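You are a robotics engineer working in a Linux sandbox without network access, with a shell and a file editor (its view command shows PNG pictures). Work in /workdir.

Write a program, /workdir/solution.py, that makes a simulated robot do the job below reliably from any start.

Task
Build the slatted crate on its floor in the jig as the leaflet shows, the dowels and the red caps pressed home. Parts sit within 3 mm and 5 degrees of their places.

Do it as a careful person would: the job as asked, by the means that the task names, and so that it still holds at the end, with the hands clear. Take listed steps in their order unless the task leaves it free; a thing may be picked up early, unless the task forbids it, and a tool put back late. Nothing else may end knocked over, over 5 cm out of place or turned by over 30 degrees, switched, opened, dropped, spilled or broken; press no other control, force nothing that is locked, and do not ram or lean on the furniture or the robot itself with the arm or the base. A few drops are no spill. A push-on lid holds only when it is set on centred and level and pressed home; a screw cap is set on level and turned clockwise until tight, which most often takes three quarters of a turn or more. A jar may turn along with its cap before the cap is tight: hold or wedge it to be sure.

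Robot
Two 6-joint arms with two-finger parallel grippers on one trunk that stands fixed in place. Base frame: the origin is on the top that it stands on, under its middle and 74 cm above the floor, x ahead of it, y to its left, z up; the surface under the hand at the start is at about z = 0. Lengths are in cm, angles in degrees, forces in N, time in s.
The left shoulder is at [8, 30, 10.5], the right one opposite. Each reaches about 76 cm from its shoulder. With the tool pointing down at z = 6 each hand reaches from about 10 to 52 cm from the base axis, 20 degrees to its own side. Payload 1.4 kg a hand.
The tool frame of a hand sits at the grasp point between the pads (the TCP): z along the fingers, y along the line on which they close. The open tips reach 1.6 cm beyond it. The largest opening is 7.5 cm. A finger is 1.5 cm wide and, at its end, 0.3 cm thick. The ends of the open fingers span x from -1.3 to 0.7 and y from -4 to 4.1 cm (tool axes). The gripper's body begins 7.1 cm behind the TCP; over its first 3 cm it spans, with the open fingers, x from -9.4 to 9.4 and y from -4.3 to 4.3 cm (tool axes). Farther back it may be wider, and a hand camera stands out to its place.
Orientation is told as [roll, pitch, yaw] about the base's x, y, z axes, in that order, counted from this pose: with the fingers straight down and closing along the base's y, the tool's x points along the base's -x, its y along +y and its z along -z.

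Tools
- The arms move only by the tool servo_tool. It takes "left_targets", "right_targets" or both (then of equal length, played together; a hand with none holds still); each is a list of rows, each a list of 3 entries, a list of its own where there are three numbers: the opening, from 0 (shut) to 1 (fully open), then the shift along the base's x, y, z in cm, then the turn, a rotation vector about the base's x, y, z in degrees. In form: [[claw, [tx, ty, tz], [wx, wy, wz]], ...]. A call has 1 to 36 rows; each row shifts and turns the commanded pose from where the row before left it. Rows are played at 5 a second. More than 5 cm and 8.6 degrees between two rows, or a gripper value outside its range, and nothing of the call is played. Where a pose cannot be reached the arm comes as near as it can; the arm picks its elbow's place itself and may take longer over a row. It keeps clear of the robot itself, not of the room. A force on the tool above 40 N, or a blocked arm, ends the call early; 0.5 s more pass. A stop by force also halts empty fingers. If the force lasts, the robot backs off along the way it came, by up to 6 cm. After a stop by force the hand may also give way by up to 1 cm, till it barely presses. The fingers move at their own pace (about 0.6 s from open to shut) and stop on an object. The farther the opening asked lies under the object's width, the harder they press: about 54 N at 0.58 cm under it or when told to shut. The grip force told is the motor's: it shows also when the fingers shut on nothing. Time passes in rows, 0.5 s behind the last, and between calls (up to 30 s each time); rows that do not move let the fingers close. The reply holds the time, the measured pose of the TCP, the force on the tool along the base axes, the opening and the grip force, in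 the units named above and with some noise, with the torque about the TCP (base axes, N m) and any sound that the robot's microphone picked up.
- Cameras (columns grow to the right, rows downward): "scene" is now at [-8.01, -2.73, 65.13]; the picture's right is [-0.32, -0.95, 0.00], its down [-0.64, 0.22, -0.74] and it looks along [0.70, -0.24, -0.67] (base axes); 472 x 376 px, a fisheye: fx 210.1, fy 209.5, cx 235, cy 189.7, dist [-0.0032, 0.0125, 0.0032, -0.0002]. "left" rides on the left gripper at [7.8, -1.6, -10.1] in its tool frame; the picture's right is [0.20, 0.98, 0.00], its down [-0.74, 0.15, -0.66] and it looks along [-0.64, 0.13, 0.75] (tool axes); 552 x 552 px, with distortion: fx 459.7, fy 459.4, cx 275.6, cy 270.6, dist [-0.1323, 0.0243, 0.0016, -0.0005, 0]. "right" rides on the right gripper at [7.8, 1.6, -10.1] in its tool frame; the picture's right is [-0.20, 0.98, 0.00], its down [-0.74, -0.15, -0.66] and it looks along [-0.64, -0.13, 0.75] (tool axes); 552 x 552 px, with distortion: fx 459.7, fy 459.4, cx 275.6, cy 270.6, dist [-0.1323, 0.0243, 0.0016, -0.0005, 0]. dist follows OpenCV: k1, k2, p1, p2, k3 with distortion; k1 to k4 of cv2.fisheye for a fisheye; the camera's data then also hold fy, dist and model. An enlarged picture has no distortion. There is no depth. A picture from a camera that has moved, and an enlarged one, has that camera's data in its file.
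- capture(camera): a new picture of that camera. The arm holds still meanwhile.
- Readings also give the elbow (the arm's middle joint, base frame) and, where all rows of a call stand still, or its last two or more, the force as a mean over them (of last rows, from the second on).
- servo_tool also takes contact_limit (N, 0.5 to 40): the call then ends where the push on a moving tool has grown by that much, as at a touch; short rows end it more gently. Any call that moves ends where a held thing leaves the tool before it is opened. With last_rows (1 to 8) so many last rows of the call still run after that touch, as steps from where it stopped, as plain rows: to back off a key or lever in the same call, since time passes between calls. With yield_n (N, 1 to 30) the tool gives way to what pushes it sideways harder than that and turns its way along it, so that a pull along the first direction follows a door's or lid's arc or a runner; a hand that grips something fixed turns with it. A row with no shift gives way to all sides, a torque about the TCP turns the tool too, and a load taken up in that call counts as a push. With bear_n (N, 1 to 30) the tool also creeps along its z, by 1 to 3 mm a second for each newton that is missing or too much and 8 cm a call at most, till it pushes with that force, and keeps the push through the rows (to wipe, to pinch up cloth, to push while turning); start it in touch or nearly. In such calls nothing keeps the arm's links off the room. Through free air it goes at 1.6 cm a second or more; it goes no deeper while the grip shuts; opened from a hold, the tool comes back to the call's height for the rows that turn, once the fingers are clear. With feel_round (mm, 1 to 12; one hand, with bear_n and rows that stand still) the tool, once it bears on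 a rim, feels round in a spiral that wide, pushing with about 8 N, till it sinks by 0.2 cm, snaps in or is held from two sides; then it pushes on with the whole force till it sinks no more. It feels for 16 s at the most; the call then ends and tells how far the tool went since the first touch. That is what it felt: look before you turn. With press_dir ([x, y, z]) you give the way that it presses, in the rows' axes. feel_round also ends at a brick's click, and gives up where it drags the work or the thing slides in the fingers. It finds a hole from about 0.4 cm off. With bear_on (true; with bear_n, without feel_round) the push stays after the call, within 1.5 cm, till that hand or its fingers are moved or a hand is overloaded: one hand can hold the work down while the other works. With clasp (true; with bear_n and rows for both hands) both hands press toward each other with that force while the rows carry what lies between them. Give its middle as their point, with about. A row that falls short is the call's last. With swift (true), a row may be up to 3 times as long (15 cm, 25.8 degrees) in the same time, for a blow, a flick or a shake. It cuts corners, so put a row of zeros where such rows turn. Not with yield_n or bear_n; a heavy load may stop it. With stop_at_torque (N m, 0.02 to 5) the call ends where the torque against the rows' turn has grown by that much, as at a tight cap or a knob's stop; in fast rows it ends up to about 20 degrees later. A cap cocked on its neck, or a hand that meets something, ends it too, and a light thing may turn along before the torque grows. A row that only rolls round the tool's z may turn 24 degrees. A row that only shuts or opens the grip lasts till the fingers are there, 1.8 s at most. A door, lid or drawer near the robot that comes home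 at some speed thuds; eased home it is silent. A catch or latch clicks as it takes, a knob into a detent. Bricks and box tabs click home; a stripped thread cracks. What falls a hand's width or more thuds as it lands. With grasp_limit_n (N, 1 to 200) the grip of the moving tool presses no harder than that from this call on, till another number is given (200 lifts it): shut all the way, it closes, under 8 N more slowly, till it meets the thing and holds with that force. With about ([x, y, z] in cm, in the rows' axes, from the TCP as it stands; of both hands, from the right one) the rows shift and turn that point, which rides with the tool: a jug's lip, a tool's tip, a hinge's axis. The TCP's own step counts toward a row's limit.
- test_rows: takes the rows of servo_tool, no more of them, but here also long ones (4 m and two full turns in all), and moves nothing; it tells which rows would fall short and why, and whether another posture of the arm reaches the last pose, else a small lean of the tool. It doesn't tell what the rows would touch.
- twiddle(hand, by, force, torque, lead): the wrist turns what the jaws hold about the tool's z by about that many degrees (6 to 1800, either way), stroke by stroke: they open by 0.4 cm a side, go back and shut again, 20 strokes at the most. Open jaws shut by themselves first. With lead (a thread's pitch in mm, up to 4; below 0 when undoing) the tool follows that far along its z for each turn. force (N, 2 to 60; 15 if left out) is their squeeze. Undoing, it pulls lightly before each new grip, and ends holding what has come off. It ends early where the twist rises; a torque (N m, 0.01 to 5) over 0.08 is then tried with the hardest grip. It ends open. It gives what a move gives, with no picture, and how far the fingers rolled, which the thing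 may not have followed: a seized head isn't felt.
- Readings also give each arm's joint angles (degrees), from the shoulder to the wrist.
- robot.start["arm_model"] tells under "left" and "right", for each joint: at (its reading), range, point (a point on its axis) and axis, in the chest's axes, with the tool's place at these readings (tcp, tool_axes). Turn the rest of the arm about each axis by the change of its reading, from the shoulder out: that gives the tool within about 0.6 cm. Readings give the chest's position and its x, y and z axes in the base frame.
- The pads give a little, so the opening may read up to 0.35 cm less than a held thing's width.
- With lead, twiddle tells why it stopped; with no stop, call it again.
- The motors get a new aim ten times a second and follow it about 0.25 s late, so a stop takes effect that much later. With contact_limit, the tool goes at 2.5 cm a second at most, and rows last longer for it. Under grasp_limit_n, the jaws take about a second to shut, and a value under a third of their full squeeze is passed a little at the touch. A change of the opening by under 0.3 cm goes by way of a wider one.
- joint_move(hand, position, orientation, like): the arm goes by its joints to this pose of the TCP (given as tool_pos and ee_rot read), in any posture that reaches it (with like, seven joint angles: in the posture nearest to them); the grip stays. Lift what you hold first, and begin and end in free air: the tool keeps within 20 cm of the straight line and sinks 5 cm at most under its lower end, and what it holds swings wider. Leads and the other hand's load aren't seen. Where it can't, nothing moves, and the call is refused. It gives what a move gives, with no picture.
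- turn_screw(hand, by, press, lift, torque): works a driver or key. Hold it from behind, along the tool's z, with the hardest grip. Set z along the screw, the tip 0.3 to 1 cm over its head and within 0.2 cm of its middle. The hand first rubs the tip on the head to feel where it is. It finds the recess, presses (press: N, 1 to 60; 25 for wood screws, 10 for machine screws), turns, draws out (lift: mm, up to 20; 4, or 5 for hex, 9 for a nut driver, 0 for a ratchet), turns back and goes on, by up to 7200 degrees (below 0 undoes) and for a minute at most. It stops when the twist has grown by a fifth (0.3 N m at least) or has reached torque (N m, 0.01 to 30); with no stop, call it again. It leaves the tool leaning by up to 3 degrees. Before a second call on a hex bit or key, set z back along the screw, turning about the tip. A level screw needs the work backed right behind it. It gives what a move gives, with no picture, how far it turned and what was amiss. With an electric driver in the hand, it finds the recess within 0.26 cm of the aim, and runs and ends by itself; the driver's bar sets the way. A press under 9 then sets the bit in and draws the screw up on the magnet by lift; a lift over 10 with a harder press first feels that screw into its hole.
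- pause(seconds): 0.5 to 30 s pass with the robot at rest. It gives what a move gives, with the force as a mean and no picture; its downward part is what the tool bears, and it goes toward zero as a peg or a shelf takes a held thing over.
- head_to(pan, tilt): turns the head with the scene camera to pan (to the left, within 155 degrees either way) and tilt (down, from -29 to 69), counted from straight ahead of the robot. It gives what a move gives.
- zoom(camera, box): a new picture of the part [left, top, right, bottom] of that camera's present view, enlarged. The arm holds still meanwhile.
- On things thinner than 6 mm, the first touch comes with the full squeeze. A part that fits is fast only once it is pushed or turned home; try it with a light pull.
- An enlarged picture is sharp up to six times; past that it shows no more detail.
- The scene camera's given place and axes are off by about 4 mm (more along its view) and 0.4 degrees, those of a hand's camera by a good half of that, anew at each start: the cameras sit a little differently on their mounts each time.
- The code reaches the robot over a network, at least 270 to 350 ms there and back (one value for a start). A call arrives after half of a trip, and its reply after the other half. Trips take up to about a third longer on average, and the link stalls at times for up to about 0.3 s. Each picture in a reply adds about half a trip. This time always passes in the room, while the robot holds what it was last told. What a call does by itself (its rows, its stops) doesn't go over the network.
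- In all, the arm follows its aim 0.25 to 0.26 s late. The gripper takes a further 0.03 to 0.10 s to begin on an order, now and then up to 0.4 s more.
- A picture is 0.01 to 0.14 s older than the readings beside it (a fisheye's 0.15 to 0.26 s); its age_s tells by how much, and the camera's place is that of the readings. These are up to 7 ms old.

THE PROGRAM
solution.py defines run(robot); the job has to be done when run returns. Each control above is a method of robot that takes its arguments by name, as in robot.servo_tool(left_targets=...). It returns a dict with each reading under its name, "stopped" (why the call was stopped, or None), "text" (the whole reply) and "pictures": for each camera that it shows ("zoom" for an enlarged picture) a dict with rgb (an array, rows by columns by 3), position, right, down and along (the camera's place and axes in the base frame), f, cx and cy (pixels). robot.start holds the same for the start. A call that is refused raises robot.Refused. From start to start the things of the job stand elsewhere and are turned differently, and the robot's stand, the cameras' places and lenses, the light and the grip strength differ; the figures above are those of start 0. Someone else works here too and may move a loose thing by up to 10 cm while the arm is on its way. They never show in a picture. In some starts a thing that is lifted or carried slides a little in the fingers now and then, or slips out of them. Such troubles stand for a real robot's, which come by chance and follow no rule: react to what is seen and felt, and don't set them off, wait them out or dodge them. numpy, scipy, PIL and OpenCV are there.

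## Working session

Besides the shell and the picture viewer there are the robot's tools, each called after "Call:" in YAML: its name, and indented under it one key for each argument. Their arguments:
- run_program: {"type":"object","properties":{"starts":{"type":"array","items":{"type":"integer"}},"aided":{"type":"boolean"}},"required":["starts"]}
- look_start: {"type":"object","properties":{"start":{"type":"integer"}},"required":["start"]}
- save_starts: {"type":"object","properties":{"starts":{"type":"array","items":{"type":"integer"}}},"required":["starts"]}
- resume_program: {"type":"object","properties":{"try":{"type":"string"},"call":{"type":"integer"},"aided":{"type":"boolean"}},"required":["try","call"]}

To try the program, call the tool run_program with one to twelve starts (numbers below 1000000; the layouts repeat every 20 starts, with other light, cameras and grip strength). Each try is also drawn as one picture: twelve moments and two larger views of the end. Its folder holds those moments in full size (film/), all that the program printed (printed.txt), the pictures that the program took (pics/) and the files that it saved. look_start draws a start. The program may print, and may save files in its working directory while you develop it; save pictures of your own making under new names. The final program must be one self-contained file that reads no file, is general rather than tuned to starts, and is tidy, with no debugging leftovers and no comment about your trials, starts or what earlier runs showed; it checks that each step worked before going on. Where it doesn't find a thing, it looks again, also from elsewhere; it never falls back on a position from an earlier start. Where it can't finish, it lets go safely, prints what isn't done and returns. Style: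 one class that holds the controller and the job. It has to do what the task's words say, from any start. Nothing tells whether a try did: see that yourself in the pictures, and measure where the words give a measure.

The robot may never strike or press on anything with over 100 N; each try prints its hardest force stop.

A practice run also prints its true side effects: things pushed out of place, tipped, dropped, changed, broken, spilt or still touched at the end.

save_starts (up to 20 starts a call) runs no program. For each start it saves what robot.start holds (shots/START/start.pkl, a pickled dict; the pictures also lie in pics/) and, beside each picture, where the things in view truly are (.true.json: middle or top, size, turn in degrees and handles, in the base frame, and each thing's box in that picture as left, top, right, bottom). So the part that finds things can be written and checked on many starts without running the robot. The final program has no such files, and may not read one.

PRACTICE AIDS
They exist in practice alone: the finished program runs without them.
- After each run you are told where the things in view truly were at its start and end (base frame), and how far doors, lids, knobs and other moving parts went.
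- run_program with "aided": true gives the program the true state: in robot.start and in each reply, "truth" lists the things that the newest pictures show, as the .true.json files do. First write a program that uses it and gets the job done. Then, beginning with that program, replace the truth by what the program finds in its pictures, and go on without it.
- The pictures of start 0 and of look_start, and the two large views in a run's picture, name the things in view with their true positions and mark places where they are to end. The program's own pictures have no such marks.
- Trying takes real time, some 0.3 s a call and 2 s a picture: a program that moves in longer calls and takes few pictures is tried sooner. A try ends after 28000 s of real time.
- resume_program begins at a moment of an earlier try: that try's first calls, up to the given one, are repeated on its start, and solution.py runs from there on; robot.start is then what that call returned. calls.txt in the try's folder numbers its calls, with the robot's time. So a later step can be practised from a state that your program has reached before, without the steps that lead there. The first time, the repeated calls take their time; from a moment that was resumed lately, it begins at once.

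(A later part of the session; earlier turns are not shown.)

```bash
cd /workdir; ls; cat src/m_*.py
```

```text
L.sh
a1.py
a2.py
a3.py
a4.py
a5.py
a6.py
all.py
b1.py
b2.py
b3.py
b4.py
b5.py
b6.py
c1.py
c10.py
c11.py
c12.py
c13.py
c14.py
c15.py
c16.py
c17.py
c18.py
c19.py
c2.py
c20.py
c21.py
c22.py
c23.py
c24.py
c25.py
c26.py
c27.py
c3.pkl
c3.py
c30.py
c31.py
c32.py
c33.py
c34.py
c35.py
c36.py
c37.py
c38.py
c39.py
c4.py
c40.py
c41.py
c42.py
c43.py
c44.py
c5.py
c50.py
c51.py
c52.py
c53.py
c54.py
c55.py
c56.py
c57.py
c58.py
c59.py
c6.py
c60.py
c61.py
c62.py
c63.py
c64.py
c65.py
c66.py
c7.py
c70.py
c71.py
c72.py
c73.py
c74.py
c75.py
c76.py
c77.py
c8.py
c9.py
cal.pkl
cal1.py
cal2.pkl
cal3_006_start1.pkl
cal3_006_start41.pkl
cam.py
dev.py
dg.sh
dry.py
e.py
e1.py
e10.py
e2.py
e3.py
e4.py
e5.py
ed.py
ev
ev1.py
ev2.py
fin.py
grab.py
keep_018.py
kin.py
lg.sh
lib.py
lib2.py
log.pkl
mk.py
moves.pkl
mv.py
o1.txt
o2.txt
p1.py
p2.py
pics
rp.py
runs
s19.sh
sdry.sh
shots
solution.py
src
src_018
src_021
src_023
src_027
src_030
src_034
start0
t1.py
t6.py
tools.py
v
views.pkl
vv.py
    # ------------------------------------------------------------ looking

    def adopt(self, picture, camera):
        view = make_view(picture)
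        view.camera = camera
        if camera is self.head.camera:
            self.head.T = view.told
        else:
            arm = camera.parent
            self.note_joints(arm, joints_for(arm.told, view.told @ inverse(CAMERA_MOUNT[arm.hand])))
        view.T, view.screen = self.where(camera), self.robot_screen(camera)
        view.fits = []  #DEV
        return view

    def hand_view(self, arm):
        return self.adopt(self.ask("capture", camera=arm.hand)["pictures"][arm.hand], arm.camera)

    def turn_head(self, pan, tilt):
        self.ask("head_to", pan=float(np.clip(pan / DEG, -100, 100)), tilt=float(np.clip(tilt / DEG, 30, 66)))
        self.head.wide_view = make_view(self.ask("capture", camera="scene")["pictures"]["scene"])

    def zoom(self, direction, half):
        """An enlarged picture of the scene camera: this many pixels each way round a direction."""
        wide = self.head.wide_view
        centre = pixels(wide, direction @ wide.told[:3, :3])
        centre = np.clip(centre, half, np.array(wide.rgb.shape[1::-1]) - half)
        reply = self.ask("zoom", camera="scene", box=[int(edge) for edge in np.r_[centre - half, centre + half]])
        return self.adopt(reply["pictures"]["zoom"], self.head.camera)

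    def scene_view(self, point, radius):
        """An enlarged picture of what lies within a radius of a point."""
        line = point - self.head.wide_view.told[:3, 3]
        if unit(line) @ self.head.wide_view.told[:3, 2] < math.cos(25 * DEG):
            self.turn_head(heading(line), math.asin(-unit(line)[2]))
            line = point - self.head.wide_view.told[:3, 3]
        return self.zoom(line, int(np.clip(self.head.wide_view.focal[0] * radius / size(line), 40, 90)))

    def study(self, view, *done):
        """Corrects the model by all other things in a picture, and notes loose ones that aren't in their place."""
        for thing in self.things:
            if not any(thing is other for other in done):
                seen = self.sight(view, thing, 0.35)
                if seen is not None and thing.parent is None and not thing.fitted:
                    thing.missed = 0 if seen else thing.missed + 1
                    if thing.missed == 2:
                        self.loosen_lying(thing, 0.4, 2 * DEG)
        view.T = self.where(view.camera)
        return view

    def viewpoint(self, arm, points, distances, elevations, crosswise=None):
        """Joint angles from which a hand's camera has a good view of some points, best across a given heading."""
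        hand, other, target = arm.hand, self.arms[OTHER[arm.hand]], points.mean(0)
        links = body_poses(other, self.true_joints(other))
        balls = np.r_[self.obstacles(), arm_balls(other, links) + [0, 0, 0, 3]]
        if other.load:
            balls = np.r_[balls, carry_balls(self.where(other.load), other.load.shape.balls) + [0, 0, 0, 3]]
        screen = np.concatenate([arm_solid(links), placed(gripper(other.hand, round(other.gap, 1)).solid, links[6])])
        now, options = self.true_joints(arm), []
        mounts = [hinge(2, k * 30 * DEG) @ hinge(0, -11 * DEG) @ inverse(CAMERA_MOUNT[hand]) for k in range(12)]
        for azimuth, elevation in itertools.product(np.arange(24) * 15 * DEG, np.array(elevations) * DEG):
            frame = hinge(2, azimuth, target) @ hinge(1, math.pi / 2 + elevation)
            for distance, mount in itertools.product(distances, mounts):
                options.append(joints_for(arm, shifted(frame, -distance * frame[:3, 2]) @ mount))
        options = [now] + [q for q in options if q is not None and joint_room(arm, q) > 4 * DEG and q[1] > -40 * DEG
                           and abs(q[4] - math.pi / 2) < 55 * DEG and q[1:4].sum() > 115 * DEG]

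        def first_cost(q):
            line = target - carry(tool_pose(arm, q), CAMERA_MOUNT[hand][:3, 3])
            along = 0 if crosswise is None else abs(math.cos(heading(line) - crosswise))
            return size(line) / 25 + along + min(size((q - now) * JOINT_REACH) / 4, 0.4) + size(q - now) / 10

        best, least = None, np.inf
        for cost, q in sorted(((first_cost(q), q) for q in options), key=lambda entry: entry[0]):
            if cost >= least:
                break
            tool = tool_pose(arm, q)
            camera = tool @ CAMERA_MOUNT[hand]
            rays = carry(inverse(camera), points)
            own = np.r_[placed(gripper(hand, FULL_GAP).solid[:-2], tool), arm_solid(body_poses(arm, q))[:2]]
            shown = np.abs(rays[:, :2]).max(1) < 0.58 * rays[:, 2]
            shown &= ~hidden(np.r_[screen, own], camera[:3, 3], points, 0.3)
            cost += 3 * (1 - shown.mean())
            if shown.mean() > 0.4 and cost < least and self.room(arm, q, FULL_GAP, balls) > 2:
                best, least = q, cost
        return best

    def post(self, arm, points, distances=(22, 30, 40), elevations=(35, 50, 65), crosswise=None):
        """Takes an empty hand to where its camera sees the points. False if there is no such place."""
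        q = self.viewpoint(arm, points, distances, elevations, crosswise)
        stations = None if q is None else self.route(arm, q, FULL_GAP, 1.6, 25)
        if stations is not None and (size(q - stations[0]) > 1e-6 or arm.opening < FULL_GAP):
            self.go_along(arm, stations, FULL_GAP)
        return stations is not None

    # ------------------------------------------------------------ finding the parts

    def loose(self, kind):
        return [thing for thing in self.things if thing.shape.name == kind and not thing.fitted]

    def wanting(self):
        """The kinds of which fewer are known than the crate takes."""
        known, needed = [thing.shape.name for thing in self.things], [place.kind for place in leaflet()]
        return {kind for kind in needed if known.count(kind) < needed.count(kind)}

    def sweep(self, side):
        """Enlarged pictures of the table to the left (1), ahead (0) or to the right (-1)."""
        self.turn_head(55 * side * DEG, 52 * DEG)
        tiles = [(45 * side, 40), (75 * side, 40), (40 * side, 64), (80 * side, 62)]
        tiles = tiles if side else [(-15, 40), (15, 40), (0, 64)]
        return [self.zoom((hinge(2, pan * DEG) @ hinge(1, tilt * DEG))[:3, 0], 55) for pan, tilt in tiles]

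    def survey(self):
        """Finds the floor, the rack and the loose parts, and calibrates cameras and arms on them."""
        for hand, arm in self.arms.items():
            self.sight_fingers(self.hand_view(arm), arm)
            T = self.where(arm)
            self.glide(arm, aimed(T[:3, 3] + 11 * EZ, heading(T[:3, 3] - FOOT[hand]), 30 * DEG), 1.5, learn=0)
            self.persist(self.park, arm)
        views = [view for side in (0, 1, -1) for view in self.sweep(side)]
        self.head.camera.table = table_tint(views)
        self.find_floor(views)
        for view in views:
            self.take_stock(view)
        for hand, arm in self.arms.items():
            self.persist(self.travel, arm, TURNED_IN)
            for view in self.sweep(SIDE[hand]):
                self.take_stock(view)
            self.persist(self.calibrate, arm)
            self.persist(self.park, arm)
        self.persist(self.find_rack)
        self.persist(self.search, [])
        self.chart_surroundings()
        self.album, self.chart = [], None

    def find_floor(self, views):
        """Enters the crate's floor, and places the scene camera by seeing it with the head turned either way."""
        for y in (0, 25, -25, 50, -50):
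            chart = new_chart()
            for view in views:
                add_to_chart(chart, view)
            T = chart_floor(chart)
            if T is not None:
                self.floor = self.new_thing("floor", T, (1.5, 1.5, 0.02), (0.002, 0.002, 2 * DEG))
                if self.sight(self.scene_view(T[:3, 3], 20), self.floor, 0.5):
                    break
                self.forget(self.floor)
            views = [self.scene_view(np.array([35, y, FLOOR_TOP]), 30)]
        else:
            raise RuntimeError("the crate's floor is nowhere to be seen")
        self.floor.fitted = True
        centre = self.floor.T[:3, 3]
        for aside in (-45 * DEG, 45 * DEG):
            self.turn_head(heading(centre + 13 * EX) + aside, 55 * DEG)
            self.study(self.zoom(centre - self.head.wide_view.told[:3, 3], 55))

    def calibrate(self, arm):
        """Looks at the table from postures that differ in every joint, then at the floor if that showed too little."""
        views = []

        def look():
            views.append(self.hand_view(arm))
            self.sight_fingers(views[-1], arm)
            arm.camera.table = table_tint(views)
            if self.register(views[-1]) or sum(view.camera is arm.camera for view in self.album) > 1:
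                self.take_stock(views[-1])

        for swing, out, height, yaw, pitch in CALIBRATION_POSES:
            swing, yaw = -SIDE[arm.hand] * DEG * np.array([swing, swing + yaw])
            T = aimed(carry(hinge(2, swing, FOOT[arm.hand]), (out, 0, height)), yaw, pitch * DEG)
            self.travel(arm, within_stops(arm, joints_for(arm, T), 7 * DEG))
            look()
        for crosswise in np.array([90, 0, 45, 135]) * DEG:
            if sum(view.camera is arm.camera for view in self.album) > 2:
                return
            if self.post(arm, self.on_floor(SOCKETS), crosswise=crosswise):
                look()
        raise RuntimeError(f"the {arm.hand} hand's camera doesn't show the parts")

    def take_stock(self, view):
        """Studies a picture, keeps it, and enters the wanted parts that it shows."""
        self.album.append(self.study(view))
        if self.wanting() - {"dowel"}:
            add_to_chart(self.chart, view, [self.solids(0.0)])
            camera = view.T
            for kind, T in chart_bars(self.chart) + chart_caps(self.chart):
                self.try_part(view, kind, T, camera)

    def try_part(self, view, kind, T, camera):
        """Enters a wanted part that seems to lie at T to a camera at that pose, if its outline fits there."""
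        if kind in self.wanting() and clearance(self.solids(0.0), carry_balls(T, SHAPES[kind].balls)) > -0.9:
            thing = self.new_thing(kind, T, 0, 0)
            self.loosen(thing, (3, 3, 0.01), (0.001, 0.001, 10 * DEG), axes=T[:3, :3].T)
            self.pin(thing, view.camera, inverse(camera) @ T, 0.4, 2.5 * DEG)
            if not self.sight(view, thing, 0.5):
                self.forget(thing)

    def find_rack(self):
        """Enters the dowels, once a hand sees all four from the side where the pictures suggest a row of rods."""
        chart = new_chart()
        for view in self.album:
            add_rods(chart, view)
        for attempt in range(6):
            T = chart_rack(chart)
            if T is None:
                break
            feet = carry(T, np.outer(RACK_HOLES, EX) + RACK_FOOT * EZ)
            arm = self.nearest_arms(T[:3, 3])[attempt % 3 // 2]
            self.park(self.arms[OTHER[arm.hand]])
            if not self.post(arm, np.r_[feet + 4 * EZ, feet + 13 * EZ], (28, 36), (25, 35, 45),
                             heading(T[:3, 0]) + attempt * (-1) ** attempt * 15 * DEG):
                continue
            view = self.hand_view(arm)
            self.take_stock(view)
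            add_rods(chart, view)
            rack = self.new_frame(None, chart_rack(chart), (0.7, 0.7, 0.02), (0, 0, 5 * DEG))
            dowels = [self.new_thing("dowel", pose(p=(x, 0, RACK_FOOT)), (0.05, 0.05, 0), (0.02, 0.02, 0), rack)
                      for x in RACK_HOLES]
            if sum(bool(self.sight(view, dowel, 0.45)) for dowel in dowels) > 2:
                self.study(self.scene_view(T[:3, 3] + 7 * EZ, 16))
                self.add_fixture(rack.T, [RACK_BOX])
                return
            for frame in (*reversed(dowels), rack):
                self.forget(frame)
        raise RuntimeError("the dowels are nowhere to be seen")

    def add_fixture(self, T, boxes):
        self.fixtures += [placed(block(*box), T) for box in boxes]
        self.furniture = np.concatenate([self.furniture] + [carry_balls(T, box_balls(*box)) for box in boxes])

    def nearest_arms(self, point):
        return sorted(self.arms.values(), key=lambda arm: size(point - FOOT[arm.hand]))

    def search(self, looked):
        """Looks with the hands for what is still wanted: at stray holes and where no picture has shown the table."""
        chart, charted, centre = new_chart(), 0, self.floor.T[:3, 3]
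        spots = lattice((-4, -80, 1), (64, 80, 1), 4)
        for _ in range(5):
            if not self.wanting():
                return
            for view in self.album[charted:]:
                add_to_chart(chart, view, [self.solids(0.2)])
            charted = len(self.album)
            around = spots[:, None] + lattice((-4, -4, 0), (4, 4, 0), 2)
            tints = read_chart(chart.tint, around)
            known = KDTree(self.obstacles()[:-len(self.clutter), :2]).query(around[..., :2])[0] < 2.5
            worth = 6 * np.clip(read_chart(cv2.dilate(chart.holes, disc(3)), spots) - 0.72, 0, 1)
            worth += (np.isnan(tints[..., 0]) & ~known).mean(1) - size(spots - centre) / 60
            worth -= sum(2.4 * (size(spots - spot) < 10) for spot in (*looked[-3:], *FOOT.values(), centre))
            worth -= sum(0.6 * (size(spots - spot) < 10) for spot in looked)
            looked.append(spots[worth.argmax()])
            for arm in self.nearest_arms(looked[-1]):
                self.park(self.arms[OTHER[arm.hand]])
                area = looked[-1] + lattice((-12, -12, 0), (12, 12, 0), 4)
                if self.post(arm, area, (30, 37, 45), (45, 60, 75), crosswise=len(looked)):
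                    self.take_stock(self.hand_view(arm))
                    break
        if self.wanting():
            raise RuntimeError("parts are missing: " + ", ".join(sorted(self.wanting())))

    def chart_surroundings(self):
        """Notes what else stands on the table, and where there is bare table to put a part down."""
        self.add_fixture(self.floor.T, JIG_BOXES)
        chart = new_chart()
        for view in sorted(self.album, key=lambda view: view.camera is self.head.camera):
            add_to_chart(chart, view, [self.solids(0.3)])
        balls = chart_clutter(chart)
        parts = np.concatenate([carry(self.where(thing), thing.shape.balls[:, :3]) for thing in self.things])
        near = KDTree(np.r_[parts[:, :2], self.furniture[:, :2]])
        self.clutter = np.r_[balls[(near.query(balls[:, :2])[0] > 2.3) & (balls[:, 0] > -6)],
                             chart_backdrop(chart, self.floor.T[0, 3] + 15)]
        spots = lattice((-10, -90, 0), (66, 90, 0), 1.0)
        tints = read_chart(chart.barest, spots)
        bare = has_colour(tints, "table") | (near.query(spots[:, :2])[0] < 3.5)
        bare |= np.isnan(tints[:, 0]) & (elbow_room(spots) < 10) & (spots[:, 0] > -6)
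        self.unsafe = spots[~ndimage.binary_closing(bare.reshape(-1, 181), iterations=2).ravel()]
```

```bash
cd /workdir; cat src/k_*.py; cat src/p_*.py
```

```text
# ---------------------------------------------------------------- the controller and the job

FOOT_TILT = -1.0 * DEG
OFFSET_SPREAD = np.array([0.45, 0.4, 0.5, 2.6, 1.5, 2.7]) * DEG
SAG = np.array([0, 0.012, 0.0, 0.033, 0.06, 0.07]) * DEG          # per cm of the hand's lever
SAG_SPREAD = np.array([0, 0.006, 0.008, 0.02, 0.025, 0.08]) * DEG
BACKLASH = np.array([-0.16, -0.02, 0, 0, -0.09, -0.04]) * DEG
WOBBLE_SPREAD = np.array([0.09, 0.04, 0.05, 0.09, 0.09, 0.09]) * DEG
LEAST_STEP = np.array([0.04, 0.05, 0.06, 0.08, 0.1, 0.13]) * DEG
COMMAND_SPREAD = np.repeat([0.1, 0.2 * DEG], 3)
JOINT_REACH = np.array([40, 40, 35, 25, 20, 14])                  # about how far each joint swings things
PARKED = np.array([-110, 26, 40, 76, 90, 0]) * DEG
TURNED_IN = np.array([39, 29, 41, 76, 90, 0]) * DEG
CALIBRATION_POSES = [(40, 30, 22, 0, 18), (60, 24, 20, 55, 8), (20, 22, 20, 70, 10),
                     (-5, 20, 20, -75, 5), (10, 33, 21, -45, 22), (-45, 17, 20, 10, -3)]
DETOURS = np.array([[0, -5, 0, 0, 0, 0], [0, -12, 0, 0, 0, 0], [0, -25, 0, 0, 0, 0], [0, -10, 8, 0, 0, 0],
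                    [0, -25, 15, 0, 0, 0], [0, -6, -10, 5, 0, 0], [0, -15, -25, 10, 0, 0]]) * DEG
UNCHARTED = balls_at(np.r_[lattice((12, -90, 10), (60, 90, 10), 4), lattice((54, -90, 14), (54, 90, 30), 4)], 3.0)
APPROACHES = [(0, 6.5, 0), (0, 5, 0), (1.5, 5.5, 6), (3, 5, 0), (2, 5, 12), (5, 3, 0), (0, 3.5, 0), (4, 4, 8)]
LOST = 4                                                          # so many pictures in a row miss a lost part
TRIES = 8
SETBACKS = (RuntimeError, ValueError, TypeError, LookupError)
HOVER, BITE, RAISED = 0.27, 0.46, 1.25                            # over and past a mouth; a bar's far end over its own
ASIDES = np.r_[np.zeros((2, 3)), 0.13 * circle(4)]                # where a part is tried round a mouth


class CrateBuilder:
    def __init__(self, robot):
        self.robot = robot
        self.reading = robot.start
        self.state, self.covariance = np.zeros(0), np.zeros((0, 0))
        self.frames = []
        self.arms = {hand: self.new_arm(hand) for hand in SIDE}
        self.parked_balls = {hand: own_balls(link_poses(arm.told, PARKED)) for hand, arm in self.arms.items()}
        self.head = self.new_frame(None, np.eye(4), 0, 0)
        self.head.wide_view = make_view(robot.start["pictures"]["scene"])
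        self.head.camera = self.new_frame(self.head, np.eye(4), (0.3, 0.3, 0.5), 0.45 * DEG)
        self.things, self.lost = [], []
        self.floor = None
        self.fixtures = [block((-99, -199, -9), (99, 199, -0.6))]
        self.furniture = stand_balls()
        self.clutter = UNCHARTED
        self.unsafe = None
        self.album, self.chart = [], new_chart()
        self.cache = {}
        self.todo, self.dowels = leaflet(), {}
        self.attempt, self.snapped = None, False
        self.chance = np.random.default_rng(0)

    # ------------------------------------------------------------ the model of the scene

    def new_state(self, spread, mean=0.0):
        at = slice(len(self.state), len(self.state) + len(spread))
        self.state = np.r_[self.state, mean + np.zeros(len(spread))]
        self.covariance = np.pad(self.covariance, (0, len(spread)))
        self.covariance[at, at] = np.diag(np.square(spread))
        return at

    def new_frame(self, parent, T, shift, angle):
        frame = Record(at=self.new_state(np.zeros(6)), parent=parent, T=T.copy(), hand=None, table=None)
        self.loosen(frame, shift, angle)
        self.frames.append(frame)
        return frame

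    def new_arm(self, hand):
        """An arm as it truly stands; under `told` it is as its motors take it to be."""
        start, told = self.told_pose(hand), Record(hand=hand, parent=Record(T=pose(p=FOOT[hand])), offset=0)
        foot = self.new_frame(None, hinge(1, FOOT_TILT, FOOT[hand]), (2, 1, 0.5), (0.25 * DEG, 0.45 * DEG, 0))
        arm = Record(hand=hand, told=told, parent=foot, q=joints_for(told, start), sense=np.zeros(6), command=start,
                     opening=FULL_GAP, gap=FULL_GAP, offset=np.zeros(6), load=None, width=0.0,
                     doubts=0, shunned=[])
        arm.at = self.new_state(np.r_[OFFSET_SPREAD, SAG_SPREAD, np.full(6, 0.04 * DEG), WOBBLE_SPREAD],
                                np.r_[np.zeros(6), SAG, BACKLASH, np.zeros(6)])
        arm.camera = self.new_frame(arm, CAMERA_MOUNT[hand], (0.15, 0.15, 0.3), 0.22 * DEG)
        self.pin(arm, None, start, 0.15, 10.0)
        return arm

    def new_thing(self, kind, T, shift, angle, parent=None):
        thing = self.new_frame(parent, T, shift, angle)
        thing.shape, thing.missed = SHAPES[kind], 0
        thing.fitted, thing.place, thing.sockets = False, None, {}
        self.things.append(thing)
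        return thing

    def forget(self, thing):
        self.things = [other for other in self.things if other is not thing]
        self.frames = [frame for frame in self.frames if frame is not thing]
        if thing.at.stop == len(self.state):
            rest = slice(thing.at.start)
            self.state, self.covariance = self.state[rest], self.covariance[rest, rest]

    @contextmanager
    def supposing(self):
        """What is entered in the model meanwhile is taken back afterwards."""
        kept = self.state.copy(), self.covariance.copy(), list(self.frames), list(self.things)
        poses = [frame.T for frame in self.frames]
        try:
            yield
        finally:
            self.state, self.covariance, self.frames, self.things = kept
            for frame, T in zip(self.frames, poses):
                frame.T = T

    def loosen(self, frame, shift, angle, anew=False, axes=np.eye(3), pivot=ORIGIN):
        """Admits that a frame may have moved this much; anew, it forgets what was known of it."""
        if anew:
            self.covariance[frame.at], self.covariance[:, frame.at] = 0, 0
        root = twist_map(pose(axes, pivot)) * np.r_[shift * np.ones(3), angle * np.ones(3)]
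        self.covariance[frame.at, frame.at] += root @ root.T

    def attach(self, thing, parent, T, shift, angle):
        """From now on the thing rides with this parent, from the pose T in the base frame."""
        thing.parent, thing.T = parent, inverse(self.where(parent)) @ T
        self.loosen(thing, shift, angle, anew=True, axes=T[:3, :3].T)

    def error_map(self, arm, q, sense):
        """How an arm's part of the state adds to its joint readings."""
        links = link_poses(arm, q)
        weight = levers(arm, links, carry(links[6], (-3, 0, -10)))
        return np.c_[np.eye(6), np.diag(weight), np.diag(sense), np.eye(6)]

    def true_joints(self, arm):
        return arm.q + self.error_map(arm, arm.q, arm.sense) @ self.state[arm.at]

    def where(self, frame):
        """The pose of a thing, a camera or an arm's tool in the base frame."""
        if frame is None:
            return np.eye(4)
        if frame.hand:
            return tool_pose(frame, self.true_joints(frame))
        return self.where(frame.parent) @ frame.T

    def sensitivity(self, frame):
        """How that pose moves with each number of the state."""
        W = np.zeros((6, len(self.state)))
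        while frame is not None:
            if frame.hand:
                twists = joint_twists(frame, link_poses(frame, self.true_joints(frame)))
                W[:, frame.at] = twists @ self.error_map(frame, frame.q, frame.sense)
            else:
                W[:, frame.at] = twist_map(self.where(frame))
            frame = frame.parent
        return W

    def relation(self, frame, origin):
        """A frame's pose as seen from another, its sensitivity to the state, and its covariance."""
        T = self.where(frame)
        H = twist_map(inverse(T)) @ (self.sensitivity(frame) - self.sensitivity(origin))
        return inverse(self.where(origin)) @ T, H, H @ self.covariance @ H.T

    def correct(self, fit, H):
        basis, triangle = np.linalg.qr(fit.rows)
        spread = triangle @ H @ self.covariance
        gain = np.linalg.solve(spread @ (triangle @ H).T + np.eye(len(spread)), spread).T
        self.state += gain @ (basis.T @ fit.target)
        self.covariance -= gain @ spread
        self.covariance = (self.covariance + self.covariance.T) / 2
        for frame in self.frames:
            frame.T = frame.T @ small(self.state[frame.at])
            self.state[frame.at] = 0

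    def pin(self, frame, origin, T, shift, angle):
        """Corrects the model by a frame's pose T as seen from another, known within this shift and angle."""
        Y, H, _ = self.relation(frame, origin)
        rows = np.diag(1 / np.r_[shift * np.ones(3), angle * np.ones(3)])
        self.correct(Record(rows=rows, target=rows @ as_step(inverse(Y) @ T)), H)

    def tie(self, thing, point, dowel):
        """Corrects the model by a dowel running through this point of a thing."""
        Y, H, _ = self.relation(thing, dowel)
        rows = Y[:2, :3] @ np.c_[np.eye(3), np.cross(point, np.eye(3))] / HOLE_PLAY
        self.correct(Record(rows=rows, target=-carry(Y, point)[:2] / HOLE_PLAY), H)

    def note_joints(self, arm, q):
        """Takes new joint readings; the farther the arm went, the less its last wobble tells.

        `sense` tells where each motor stands within its gear's play, from -1 to 1.
        """
        play = np.maximum(-self.state[arm.at][12:18], 0.06 * DEG)
        sense = np.clip(arm.sense + (q - arm.q) / play, -1, 1)
        keep = math.exp(-size(q - arm.q) / (25 * DEG))
        wobble = slice(arm.at.stop - 6, arm.at.stop)
        self.state[wobble] *= keep
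        self.covariance[wobble] *= keep
        self.covariance[:, wobble] *= keep
        shaken = 0.2 * np.minimum(play, size(q - arm.q)) * (1 + np.abs(sense - arm.sense) / 2)
        self.covariance[wobble, wobble] += np.diag((1 - keep ** 2) * WOBBLE_SPREAD ** 2 + shaken ** 2)
        arm.q, arm.sense = q, sense
        arm.offset = self.true_joints(arm) - q

    def told_pose(self, hand):
        R = Rotation.from_euler("xyz", self.reading[hand + "_ee_rot"], degrees=True).as_matrix()
        return pose(R, self.reading[hand + "_tool_pos"]) @ POINT_DOWN

    def robot_screen(self, camera):
        """The arms as a solid, grown enough to cover all that they may hide from this camera."""
        pieces = []
        for hand, arm in self.arms.items():
            links = body_poses(arm, self.true_joints(arm))
            hand_solid = placed(gripper(hand, round(arm.gap, 1)).solid, links[6])
            if camera is arm.camera:
                pieces += [grown(hand_solid[:-2], 0.12), grown(arm_solid(links), 0.8)]
            else:
                pieces += [grown(hand_solid, 0.25), grown(arm_solid(links), 0.8)]
        return np.concatenate(pieces)

    def attend(self, view):
        """Turns to a picture, and frees what was worked out from the last one."""
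        if view.camera is self.head.camera:
            self.head.T = view.told
        if view.cache is not self.cache:
            self.cache.clear()
            self.cache = view.cache

    def solids(self, margin, without=None):
        things = [placed(thing.shape.solid, self.where(thing)) for thing in self.things if thing is not without]
        return grown(np.concatenate(things + self.fixtures), margin)

    def sight(self, view, thing, need=0.25):
        """Corrects the model by what a picture shows of a thing.

        Returns the fit if it was seen, False if it is missing, None if the picture can't tell.
        """
        self.attend(view)
        Y, H, covariance = self.relation(thing, view.camera)
        if not in_frame(view, pixels(view, carry(Y, thing.shape.balls[::5, :3]))).any():
            return None
        screen = placed(np.r_[view.screen, self.solids(0.11, thing)], inverse(self.where(view.camera)))

        def marks_at(Y):
            eye = inverse(Y)[:3, 3]
            marks = shown_marks(view, Y, outline(thing.shape, eye, view.focal[0]), screen)
            return marks[~hidden(thing.shape.solid, eye, marks[:, :3], -0.03)] if thing.shape.edges else marks

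        fit = fit_outline(view, Y, covariance, marks_at)
        if fit is None:
            return None
        seen = fit.support > need + 2 / len(fit.marks) and fit.surprise < 30
        seen = seen and (thing.fitted or ends_agree(thing.shape, fit))
        if seen:
            self.correct(fit, H)
            self.update_view(view)
        view.fits.append((thing, Y, Record(step=fit.step, marks=fit.marks[:, :3].astype(np.float16), hits=fit.hits.astype(np.float16), support=fit.support, surprise=fit.surprise), seen))  #DEV
        in_hand = thing.parent is view.camera.parent
        return fit if seen else False if len(fit.marks) > 28 or in_hand else None

    def adopt_likeliest(self, thing, views, suppose, hurdles):
        """Adopts that supposition under which the pictures show a thing best, over its hurdle; True if they do."""
        def worth(supposition):
            suppose(supposition)
            fits = [self.sight(view, thing, hurdles[supposition]) for view in views]
            return sum((fit.hits - hurdles[supposition]).sum() for fit in fits if fit)

        worths = {}
        for supposition in hurdles:
            with self.supposing():
                worths[supposition] = worth(supposition)
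        self.say("  likeliest", [(key, round(worths[key])) for key in sorted(worths, key=worths.get)[:-6:-1]])  #DEV
        return worth(max(worths, key=worths.get)) > 4

    def update_view(self, view):
        T = self.where(view.camera)
        if view.camera.parent.hand:
            view.screen = placed(view.screen, T @ inverse(view.T))
        view.T = T

    def register(self, view):
        """Places a camera roughly, by all things in its picture at once. False if they don't fit."""
        self.attend(view)
        Y, H, covariance = self.relation(self.floor, view.camera)

        def marks_at(Y):
            lines = []
            for thing in self.things:
                T = inverse(self.floor.T) @ self.where(thing)
                lines += [np.c_[carry(T, line[:, :3]), line[:, 3:] @ T[:3, :3].T]
                          for line in outline(thing.shape, inverse(Y @ T)[:3, 3], view.focal[0])]
            return shown_marks(view, Y, lines, placed(view.screen, inverse(view.T)))

        fit = fit_outline(view, Y, covariance, marks_at)
        if fit is None or fit.support < 0.5 or len(fit.marks) < 80:
            return False
        self.correct(Record(rows=fit.rows / 12, target=fit.target / 12), H)
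        self.update_view(view)
        return True

    def sight_fingers(self, view, arm):
        """Places a hand's camera by the tips of its open fingers."""
        Y, H, covariance = self.relation(arm, arm.camera)
        fit = fit_outline(view, Y, covariance, lambda Y: shown_marks(view, Y, finger_outline(), view.screen[:0]))
        if fit.support > 0.4:
            self.correct(fit, H)
            view.T = self.where(view.camera)
            view.screen = self.robot_screen(view.camera)
< truncated lines 296-375 >
    def line_up(self, arm, wanted, point):
        """Steers and watches in turn until the load has the pose wanted(), with most care for one point of it."""
        load, slant = arm.load, (0.9 if arm.load.shape.reach > 8 else 1.3) * DEG
        for attempt in range(6):
            step = as_step(inverse(self.where(load)) @ wanted())
            if size(step[:3]) > 0.6 or size(step[3:]) > slant:
                self.glide(arm, wanted() @ inverse(load.T), 0.5)
            self.settle(arm, carry(load.T, point), carry(wanted(), point))
            self.say("  settled", (carry(self.where(load), point) - carry(wanted(), point)) * 10)  #DEV
            self.watch(arm)
            miss = carry(self.where(load), point) - carry(wanted(), point)
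            tilt = turn_vector((inverse(self.where(load)) @ wanted())[:3, :3])
            self.say("  line_up", miss * 10, tilt / DEG)  #DEV
            if max(size(miss * [1, 1, 0.4]) / 0.15, size(tilt) / (1.3 * slant)) < 1 + attempt / 6:
                self.settle(arm, carry(load.T, point), carry(wanted(), point), 0.055)
                return
        raise RuntimeError(f"the {load.shape.label} won't line up")

    def feed(self, arm, point, target):
        """Feeds a point of the load down to a target just below; True if nothing held it back."""
        grasped, aim = carry(arm.load.T, point), target
        for _ in range(3):
            self.nudge(arm, grasped, aim, 0)
            behind = (carry(self.where(arm), grasped) - target)[2]
            self.say("  feed", (carry(self.where(arm), grasped) - target) * 10, self.reading[arm.hand + "_wrist_force"])  #DEV
            if behind < 0.15 or self.reading[arm.hand + "_wrist_force"][2] > 9:
                break
            aim = aim - min(behind, 0.2) * EZ
        return behind < 0.22

    def insert(self, arm, socket, point, posed):
        """Gets a point of the load past the mouth at a socket; posed(p) is the load's pose with that point at p."""
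        load = arm.load
        for aside in ASIDES:
            self.line_up(arm, lambda: posed(self.mouth(socket) + aside + HOVER * EZ), point)
            free = self.feed(arm, point, self.mouth(socket) + aside - BITE * EZ)
            self.disturb([socket], 0.5 * DEG)
            self.loosen_load(arm, 0.04, 1.5 * DEG)
            if load.sockets or not free:
                self.watch(arm)
            else:
                self.study(self.check_load(arm), load)
            if free and self.has_entered(load, point, socket):
                return
            here = carry(self.where(load), point)
            self.nudge(arm, carry(load.T, point), np.r_[here[:2], self.mouth(socket)[2] + HOVER + 0.1], 0)
            self.disturb([socket], DEG)
            self.loosen_load(arm, 0.1, 2 * DEG)
            self.watch(arm)
        raise RuntimeError(f"the {load.shape.label} won't go in")

    def has_entered(self, part, point, socket):
        miss = carry(self.where(part), point) - self.mouth(socket)
        self.say("  entered", socket, miss * 10)  #DEV
        return miss[2] < -0.21 and size(miss[:2]) < 0.6

    def thread(self, arm, place, roll):
        """Gets the tops of two dowels into the holes of the held bar, one end after the other."""
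        bar, sockets = arm.load, self.sockets_by_end(place, arm.load)

        def hole(end):
            return np.array([end * bar.shape.reach, 0, -SLAT_THICK / 2])

        def tilted(end, p, rise):
            return bar_pose(bar.shape, p, self.mouth(sockets[-end]) + rise * EZ, end, roll)

        def ease(end):
            q = joints_for(arm, tilted(end, self.mouth(sockets[end]) + HOVER * EZ, RAISED) @ inverse(bar.T))
            return -9 if q is None else min(joint_room(arm, q), 6 * DEG) - carry(bar.T, hole(end))[0] * 1e-4

        first = max(sockets, key=ease)
        for end, rise in ((first, RAISED), (-first, -BITE - 0.1)):
            self.insert(arm, sockets[end], hole(end), lambda p: tilted(end, p, rise))
            bar.sockets[end] = sockets[end]
        if not self.has_entered(bar, hole(first), sockets[first]):
            raise RuntimeError(f"the {bar.shape.label} came off its first dowel")

    def deliver(self, place):
        """Fetches a part and gets it started in its place; returns the arm that holds it.

        The holes' play lets a bar be started a little rolled, where the wrist is near its stop.
        """
        shape, depth = SHAPES[place.kind], place.mouth - place.level
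        rolls = (0, -2.5, 2.5, -4.5, 4.5, -6.5, 6.5) if shape.reach else (0,)
        goal = [((roll / 2.7) ** 2, descent(T @ hinge(0, roll * DEG), depth + 1.2, max(depth - 2, 0.15)))
                for T in alike(shape, self.seat(place)) for roll in rolls]
        arm = self.fetch(place.kind, goal)
        T = self.bring(arm, goal, self.on_floor(SOCKETS[place.sockets] + place.mouth * EZ))
        if shape.reach:
            self.thread(arm, place, math.asin(T[2, 1]))
        else:
            self.insert(arm, place.sockets[0], ORIGIN, lambda p: upright(self.where(arm.load), p))
        self.assign(place, arm.load)
        return arm

    def let_down(self, arm):
        """Sets two dowels upright by the bar on them, and lowers it as far as there is room for the hand."""
        bar, balls = arm.load, self.obstacles()
        rise = max(min(self.off_seat(bar.place, bar)[:, 2].mean(), bar.place.mouth - bar.place.level - 1), 0.1)
        seated = self.seat(bar.place, bar) @ inverse(bar.T)
        self.glide(arm, shifted(seated, rise * EZ), 0.3, learn=0)
        while rise > 0.5 and self.posture(arm, shifted(seated, (rise - 0.5) * EZ), (2.4, 3.4), balls, 0.4) is not None:
            rise -= 0.5
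        self.glide(arm, shifted(seated, rise * EZ), 0.6, learn=0)
        self.say("  let down", round(rise, 1), (self.where(arm) - shifted(seated, rise * EZ))[:3, 3] * 10, self.reading[arm.hand + "_wrist_force"])  #DEV

    def press(self, arm):
        """Slides the load down, then pushes harder and harder, each joint giving its share, until it snaps in."""
        way = self.off_seat(arm.load.place, arm.load)[:, 2].mean() - SNAP_TRAVEL - 0.05
        if way > 0.15:
            self.glide(arm, shifted(self.where(arm), -way * EZ), 0.25, learn=0)
        start, links = arm.q, link_poses(arm.told, arm.q)
        lever = levers(arm, links, links[6][:3, 3])
        sinking = joints_for(arm.told, shifted(links[6], -0.1 * EZ)) - start
        rest, lag = start, FRICTION_LAG * np.clip(sinking / (0.1 * DEG), -1, 1)
        for force in (12, 17, 21, 25, 29, 33, 37):
            self.play(arm, [tool_pose(arm.told, rest + lag + force * lever / STIFFNESS)])
            sunk = links[6][2, 3] - tool_pose(arm.told, arm.q)[2, 3]
            rest = start + sinking * sunk / 0.1
            self.say("  press", force, self.snapped, round(way, 2), (tool_pose(arm.told, arm.q) - links[6])[:3, 3] * 10, self.reading[arm.hand + "_wrist_force"])  #DEV
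            arm.load.pressed = force > 30
            if self.snapped or sunk > 1.5:
                break
        self.play(arm, [tool_pose(arm.told, rest)])

    def set_upright(self, arm):
        """Swings a dowel about its foot, by itself or by its cap, until it stands upright."""
        part = arm.load
        self.disturb(part.place.sockets, DEG * len(part.sockets))
        self.loosen_load(arm, 0.15, 2 * DEG)
        self.watch(arm)
        foot = self.on_floor(SOCKETS[part.place.sockets[0]] - DOWEL_DEPTH * EZ)
        grasped = carry(part.T, carry(inverse(part.T), EZ) * EZ)
        stem = carry(self.where(arm), grasped) - foot
        self.say("  upright", stem[:2] * 10)  #DEV
        if size(stem[:2]) > 0.1:
            swing = pose(turn(np.cross(unit(stem), EZ)), foot)
            self.glide(arm, swing @ shifted(self.where(arm), -foot), 0.3, learn=0)
        self.settle(arm, grasped, foot + size(stem) * EZ, 0.07)

    def leave(self, arm):
        """Lets go of a fitted part, which is then expected in its seat, and takes the hand away."""
        part, place = arm.load, arm.load.place
        rise = 0 if self.snapped or part.shape.reach else max(self.off_seat(place, part)[:, 2].mean(), SNAP_TRAVEL)
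        parent, T = self.floor, self.seat(place, part)
        if place.kind == "cap":
            parent = self.dowels[place.sockets[0]]
            T = self.where(parent) @ pose(p=(DOWEL_LENGTH - CAP_DEPTH) * EZ)
        self.release(arm, parent, shifted(T, rise * EZ), (0.03, 0.03, 0.25 if rise else 0.02), 0.002)
        self.withdraw(arm)
        self.disturb(place.sockets, 1.3 * DEG)

    def drive_home(self, arm, regripped=False):
        """Takes the fitted load to its seat and lets go; a first hold that is too slanted is no good for pressing."""
        if arm.load.shape.reach:
            self.let_down(arm)
        else:
            if regripped or abs(math.asin(-self.where(arm)[2, 0]) - PRESS_PITCH) < 13 * DEG:
                self.press(arm)
            self.set_upright(arm)
        self.leave(arm)

    def regrip(self, part):
        plan = self.plan_fetch([part])
        if plan is None:
            raise RuntimeError(f"the {part.shape.label} can't be reached in its place")
        return self.pick(plan)

    def is_home(self, place):
        """Whether a part that was let go was heard to snap in, or is seen down in its seat after any due press."""
        part = place.part
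        views = [self.study(self.scene_view(self.on_floor(6 * EZ), 16), part)]
        views += [self.study(self.hand_view(arm), part) for arm in self.arms.values() if not self.is_parked(arm)]
        seen = [self.sight(view, part, 0.3) for view in views]
        there = any(seen) or False not in seen
        if part.shape.reach and (False in seen or best_support(seen) < 0.5):
            there = self.find_on_dowels(part, views)
        off = self.off_seat(place, part)
        self.say("  home", [fit and round(fit.support, 2) for fit in seen], off.min(0) * 10, off.max(0) * 10)  #DEV
        if not (self.snapped or there and self.is_started(place, part)):
            self.unassign(part)
            part.missed = 0 if there else LOST
            raise RuntimeError(f"the {part.shape.label} isn't in its place")
        if not (self.snapped or off[:, 2].max() < (0.35 if part.shape.reach else 0.15 if part.pressed else -np.inf)):
            return False
        level = np.array([0.002, 0.002, 1]) if part.shape.reach else 1
        self.pin(part, self.floor, inverse(self.floor.T) @ self.seat(place, part), (9, 9, 0.02), level)
        return True

    def find_on_dowels(self, bar, views):
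        """Finds by these pictures how high each end of a bar hangs on its dowel; False if they don't show it."""
        seat, reach = self.seat(bar.place, bar), bar.shape.reach

        def suppose(rises):
            T = shifted(seat, np.mean(rises) * EZ) @ hinge(1, (rises[0] - rises[1]) / (2 * reach))
            self.attach(bar, self.floor, T, 0.2, 1.5 * DEG)
            self.loosen(bar, 0, 4 * DEG * EX)

        pairs = itertools.product(np.arange(0, bar.place.mouth - bar.place.level + 0.7, 0.7), repeat=2)
        hurdles = {rises: 0.33 if any(rises) else 0.25 for rises in pairs if np.ptp(rises) < reach / 2.2}
        return self.adopt_likeliest(bar, views, suppose, hurdles)

    def fit(self, place):
        """Fits a part in its place, or goes on from where a setback left that."""
        if any(arm.shunned for arm in self.arms.values()):
            self.check_crate()
        self.find_lost(place)
        if place.part is None:
            self.drive_home(self.deliver(place))
        if not self.is_home(place):
            self.drive_home(self.regrip(place.part), regripped=True)
            if not self.is_home(place):
                raise RuntimeError(f"the {place.part.shape.label} won't go home")

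    def leaning_places(self):
        """Sees from two sides whether the crate stands upright; if not, the cap farthest off is to be redone."""
        tops = self.on_floor(SOCKETS + DOWEL_TOP * EZ)
        for arm in self.nearest_arms(tops.mean(0)):
            if self.post(arm, np.r_[tops, self.on_floor(SOCKETS)], (28, 35, 44), (30, 45, 60), 0.0):
                self.study(self.hand_view(arm))
        self.study(self.scene_view(self.on_floor(6 * EZ), 16))
        caps = [part for part in self.things if part.shape.name == "cap"]
        leans = [size(self.off_seat(cap.place, cap).mean(0)[:2]) for cap in caps]
        self.say("  square", *(self.off_seat(cap.place, cap).mean(0) * 10 for cap in caps))  #DEV
        worst = caps[np.argmax(leans)]
        worst.pressed = False
        return [worst.place] if max(leans) > 0.26 else []

    # ------------------------------------------------------------ the job

    def persist(self, step, *arguments):
        """Takes a step. After a setback it frees the hands and tries again, shunning the posture that it was in."""
        for arm in self.arms.values():
            arm.shunned = []
        for attempt in range(TRIES):
            try:
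                if attempt:
                    self.free_hands()
                return step(*arguments)
            except SETBACKS as setback:
                self.setback(setback)  #DEV
                print(f"Setback: {setback}.")
                if self.attempt:
                    self.attempt[0].shunned.append(self.attempt[1])
                self.attempt = None
                if attempt == TRIES - 1:
                    raise

    def assemble(self):
        """Follows the leaflet. The dowels farthest from the arm by the rack come first."""
        for dowel in self.loose("dowel")[:1]:
            foot = FOOT[self.nearest_arms(self.where(dowel)[:3, 3])[0].hand]
            self.todo.sort(key=lambda place: (place.kind == "dowel") * -size(self.seat(place)[:3, 3] - foot))
        for _ in range(4):
            while self.todo:
                with suppress(*SETBACKS):
                    self.persist(self.rake_out)
                self.snapped = False
                self.persist(self.fit, self.todo[0])
                self.todo.pop(0)
            self.todo = self.persist(self.leaning_places)
            if not self.todo:
                return
        raise RuntimeError("the crate leans")

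    def stand_back(self):
        """Puts down what a hand still holds, and parks both arms."""
        self.free_hands()
        self.set_down_loads()
        for arm in self.arms.values():
            self.park(arm)

    def build(self):
        try:
            self.survey()
            self.assemble()
            print("The crate is built.")
        except SETBACKS as setback:
            left = [SHAPES[place.kind].label for place in self.todo] or ["the last look at the crate"]
            print(f"Stopped because {setback}. Not done: {', '.join(left)}.")
        try:
            self.persist(self.stand_back)
        except SETBACKS as setback:
            print(f"Not done: taking the hands clear, because {setback}.")


def run(robot):
    CrateBuilder(robot).build()
```

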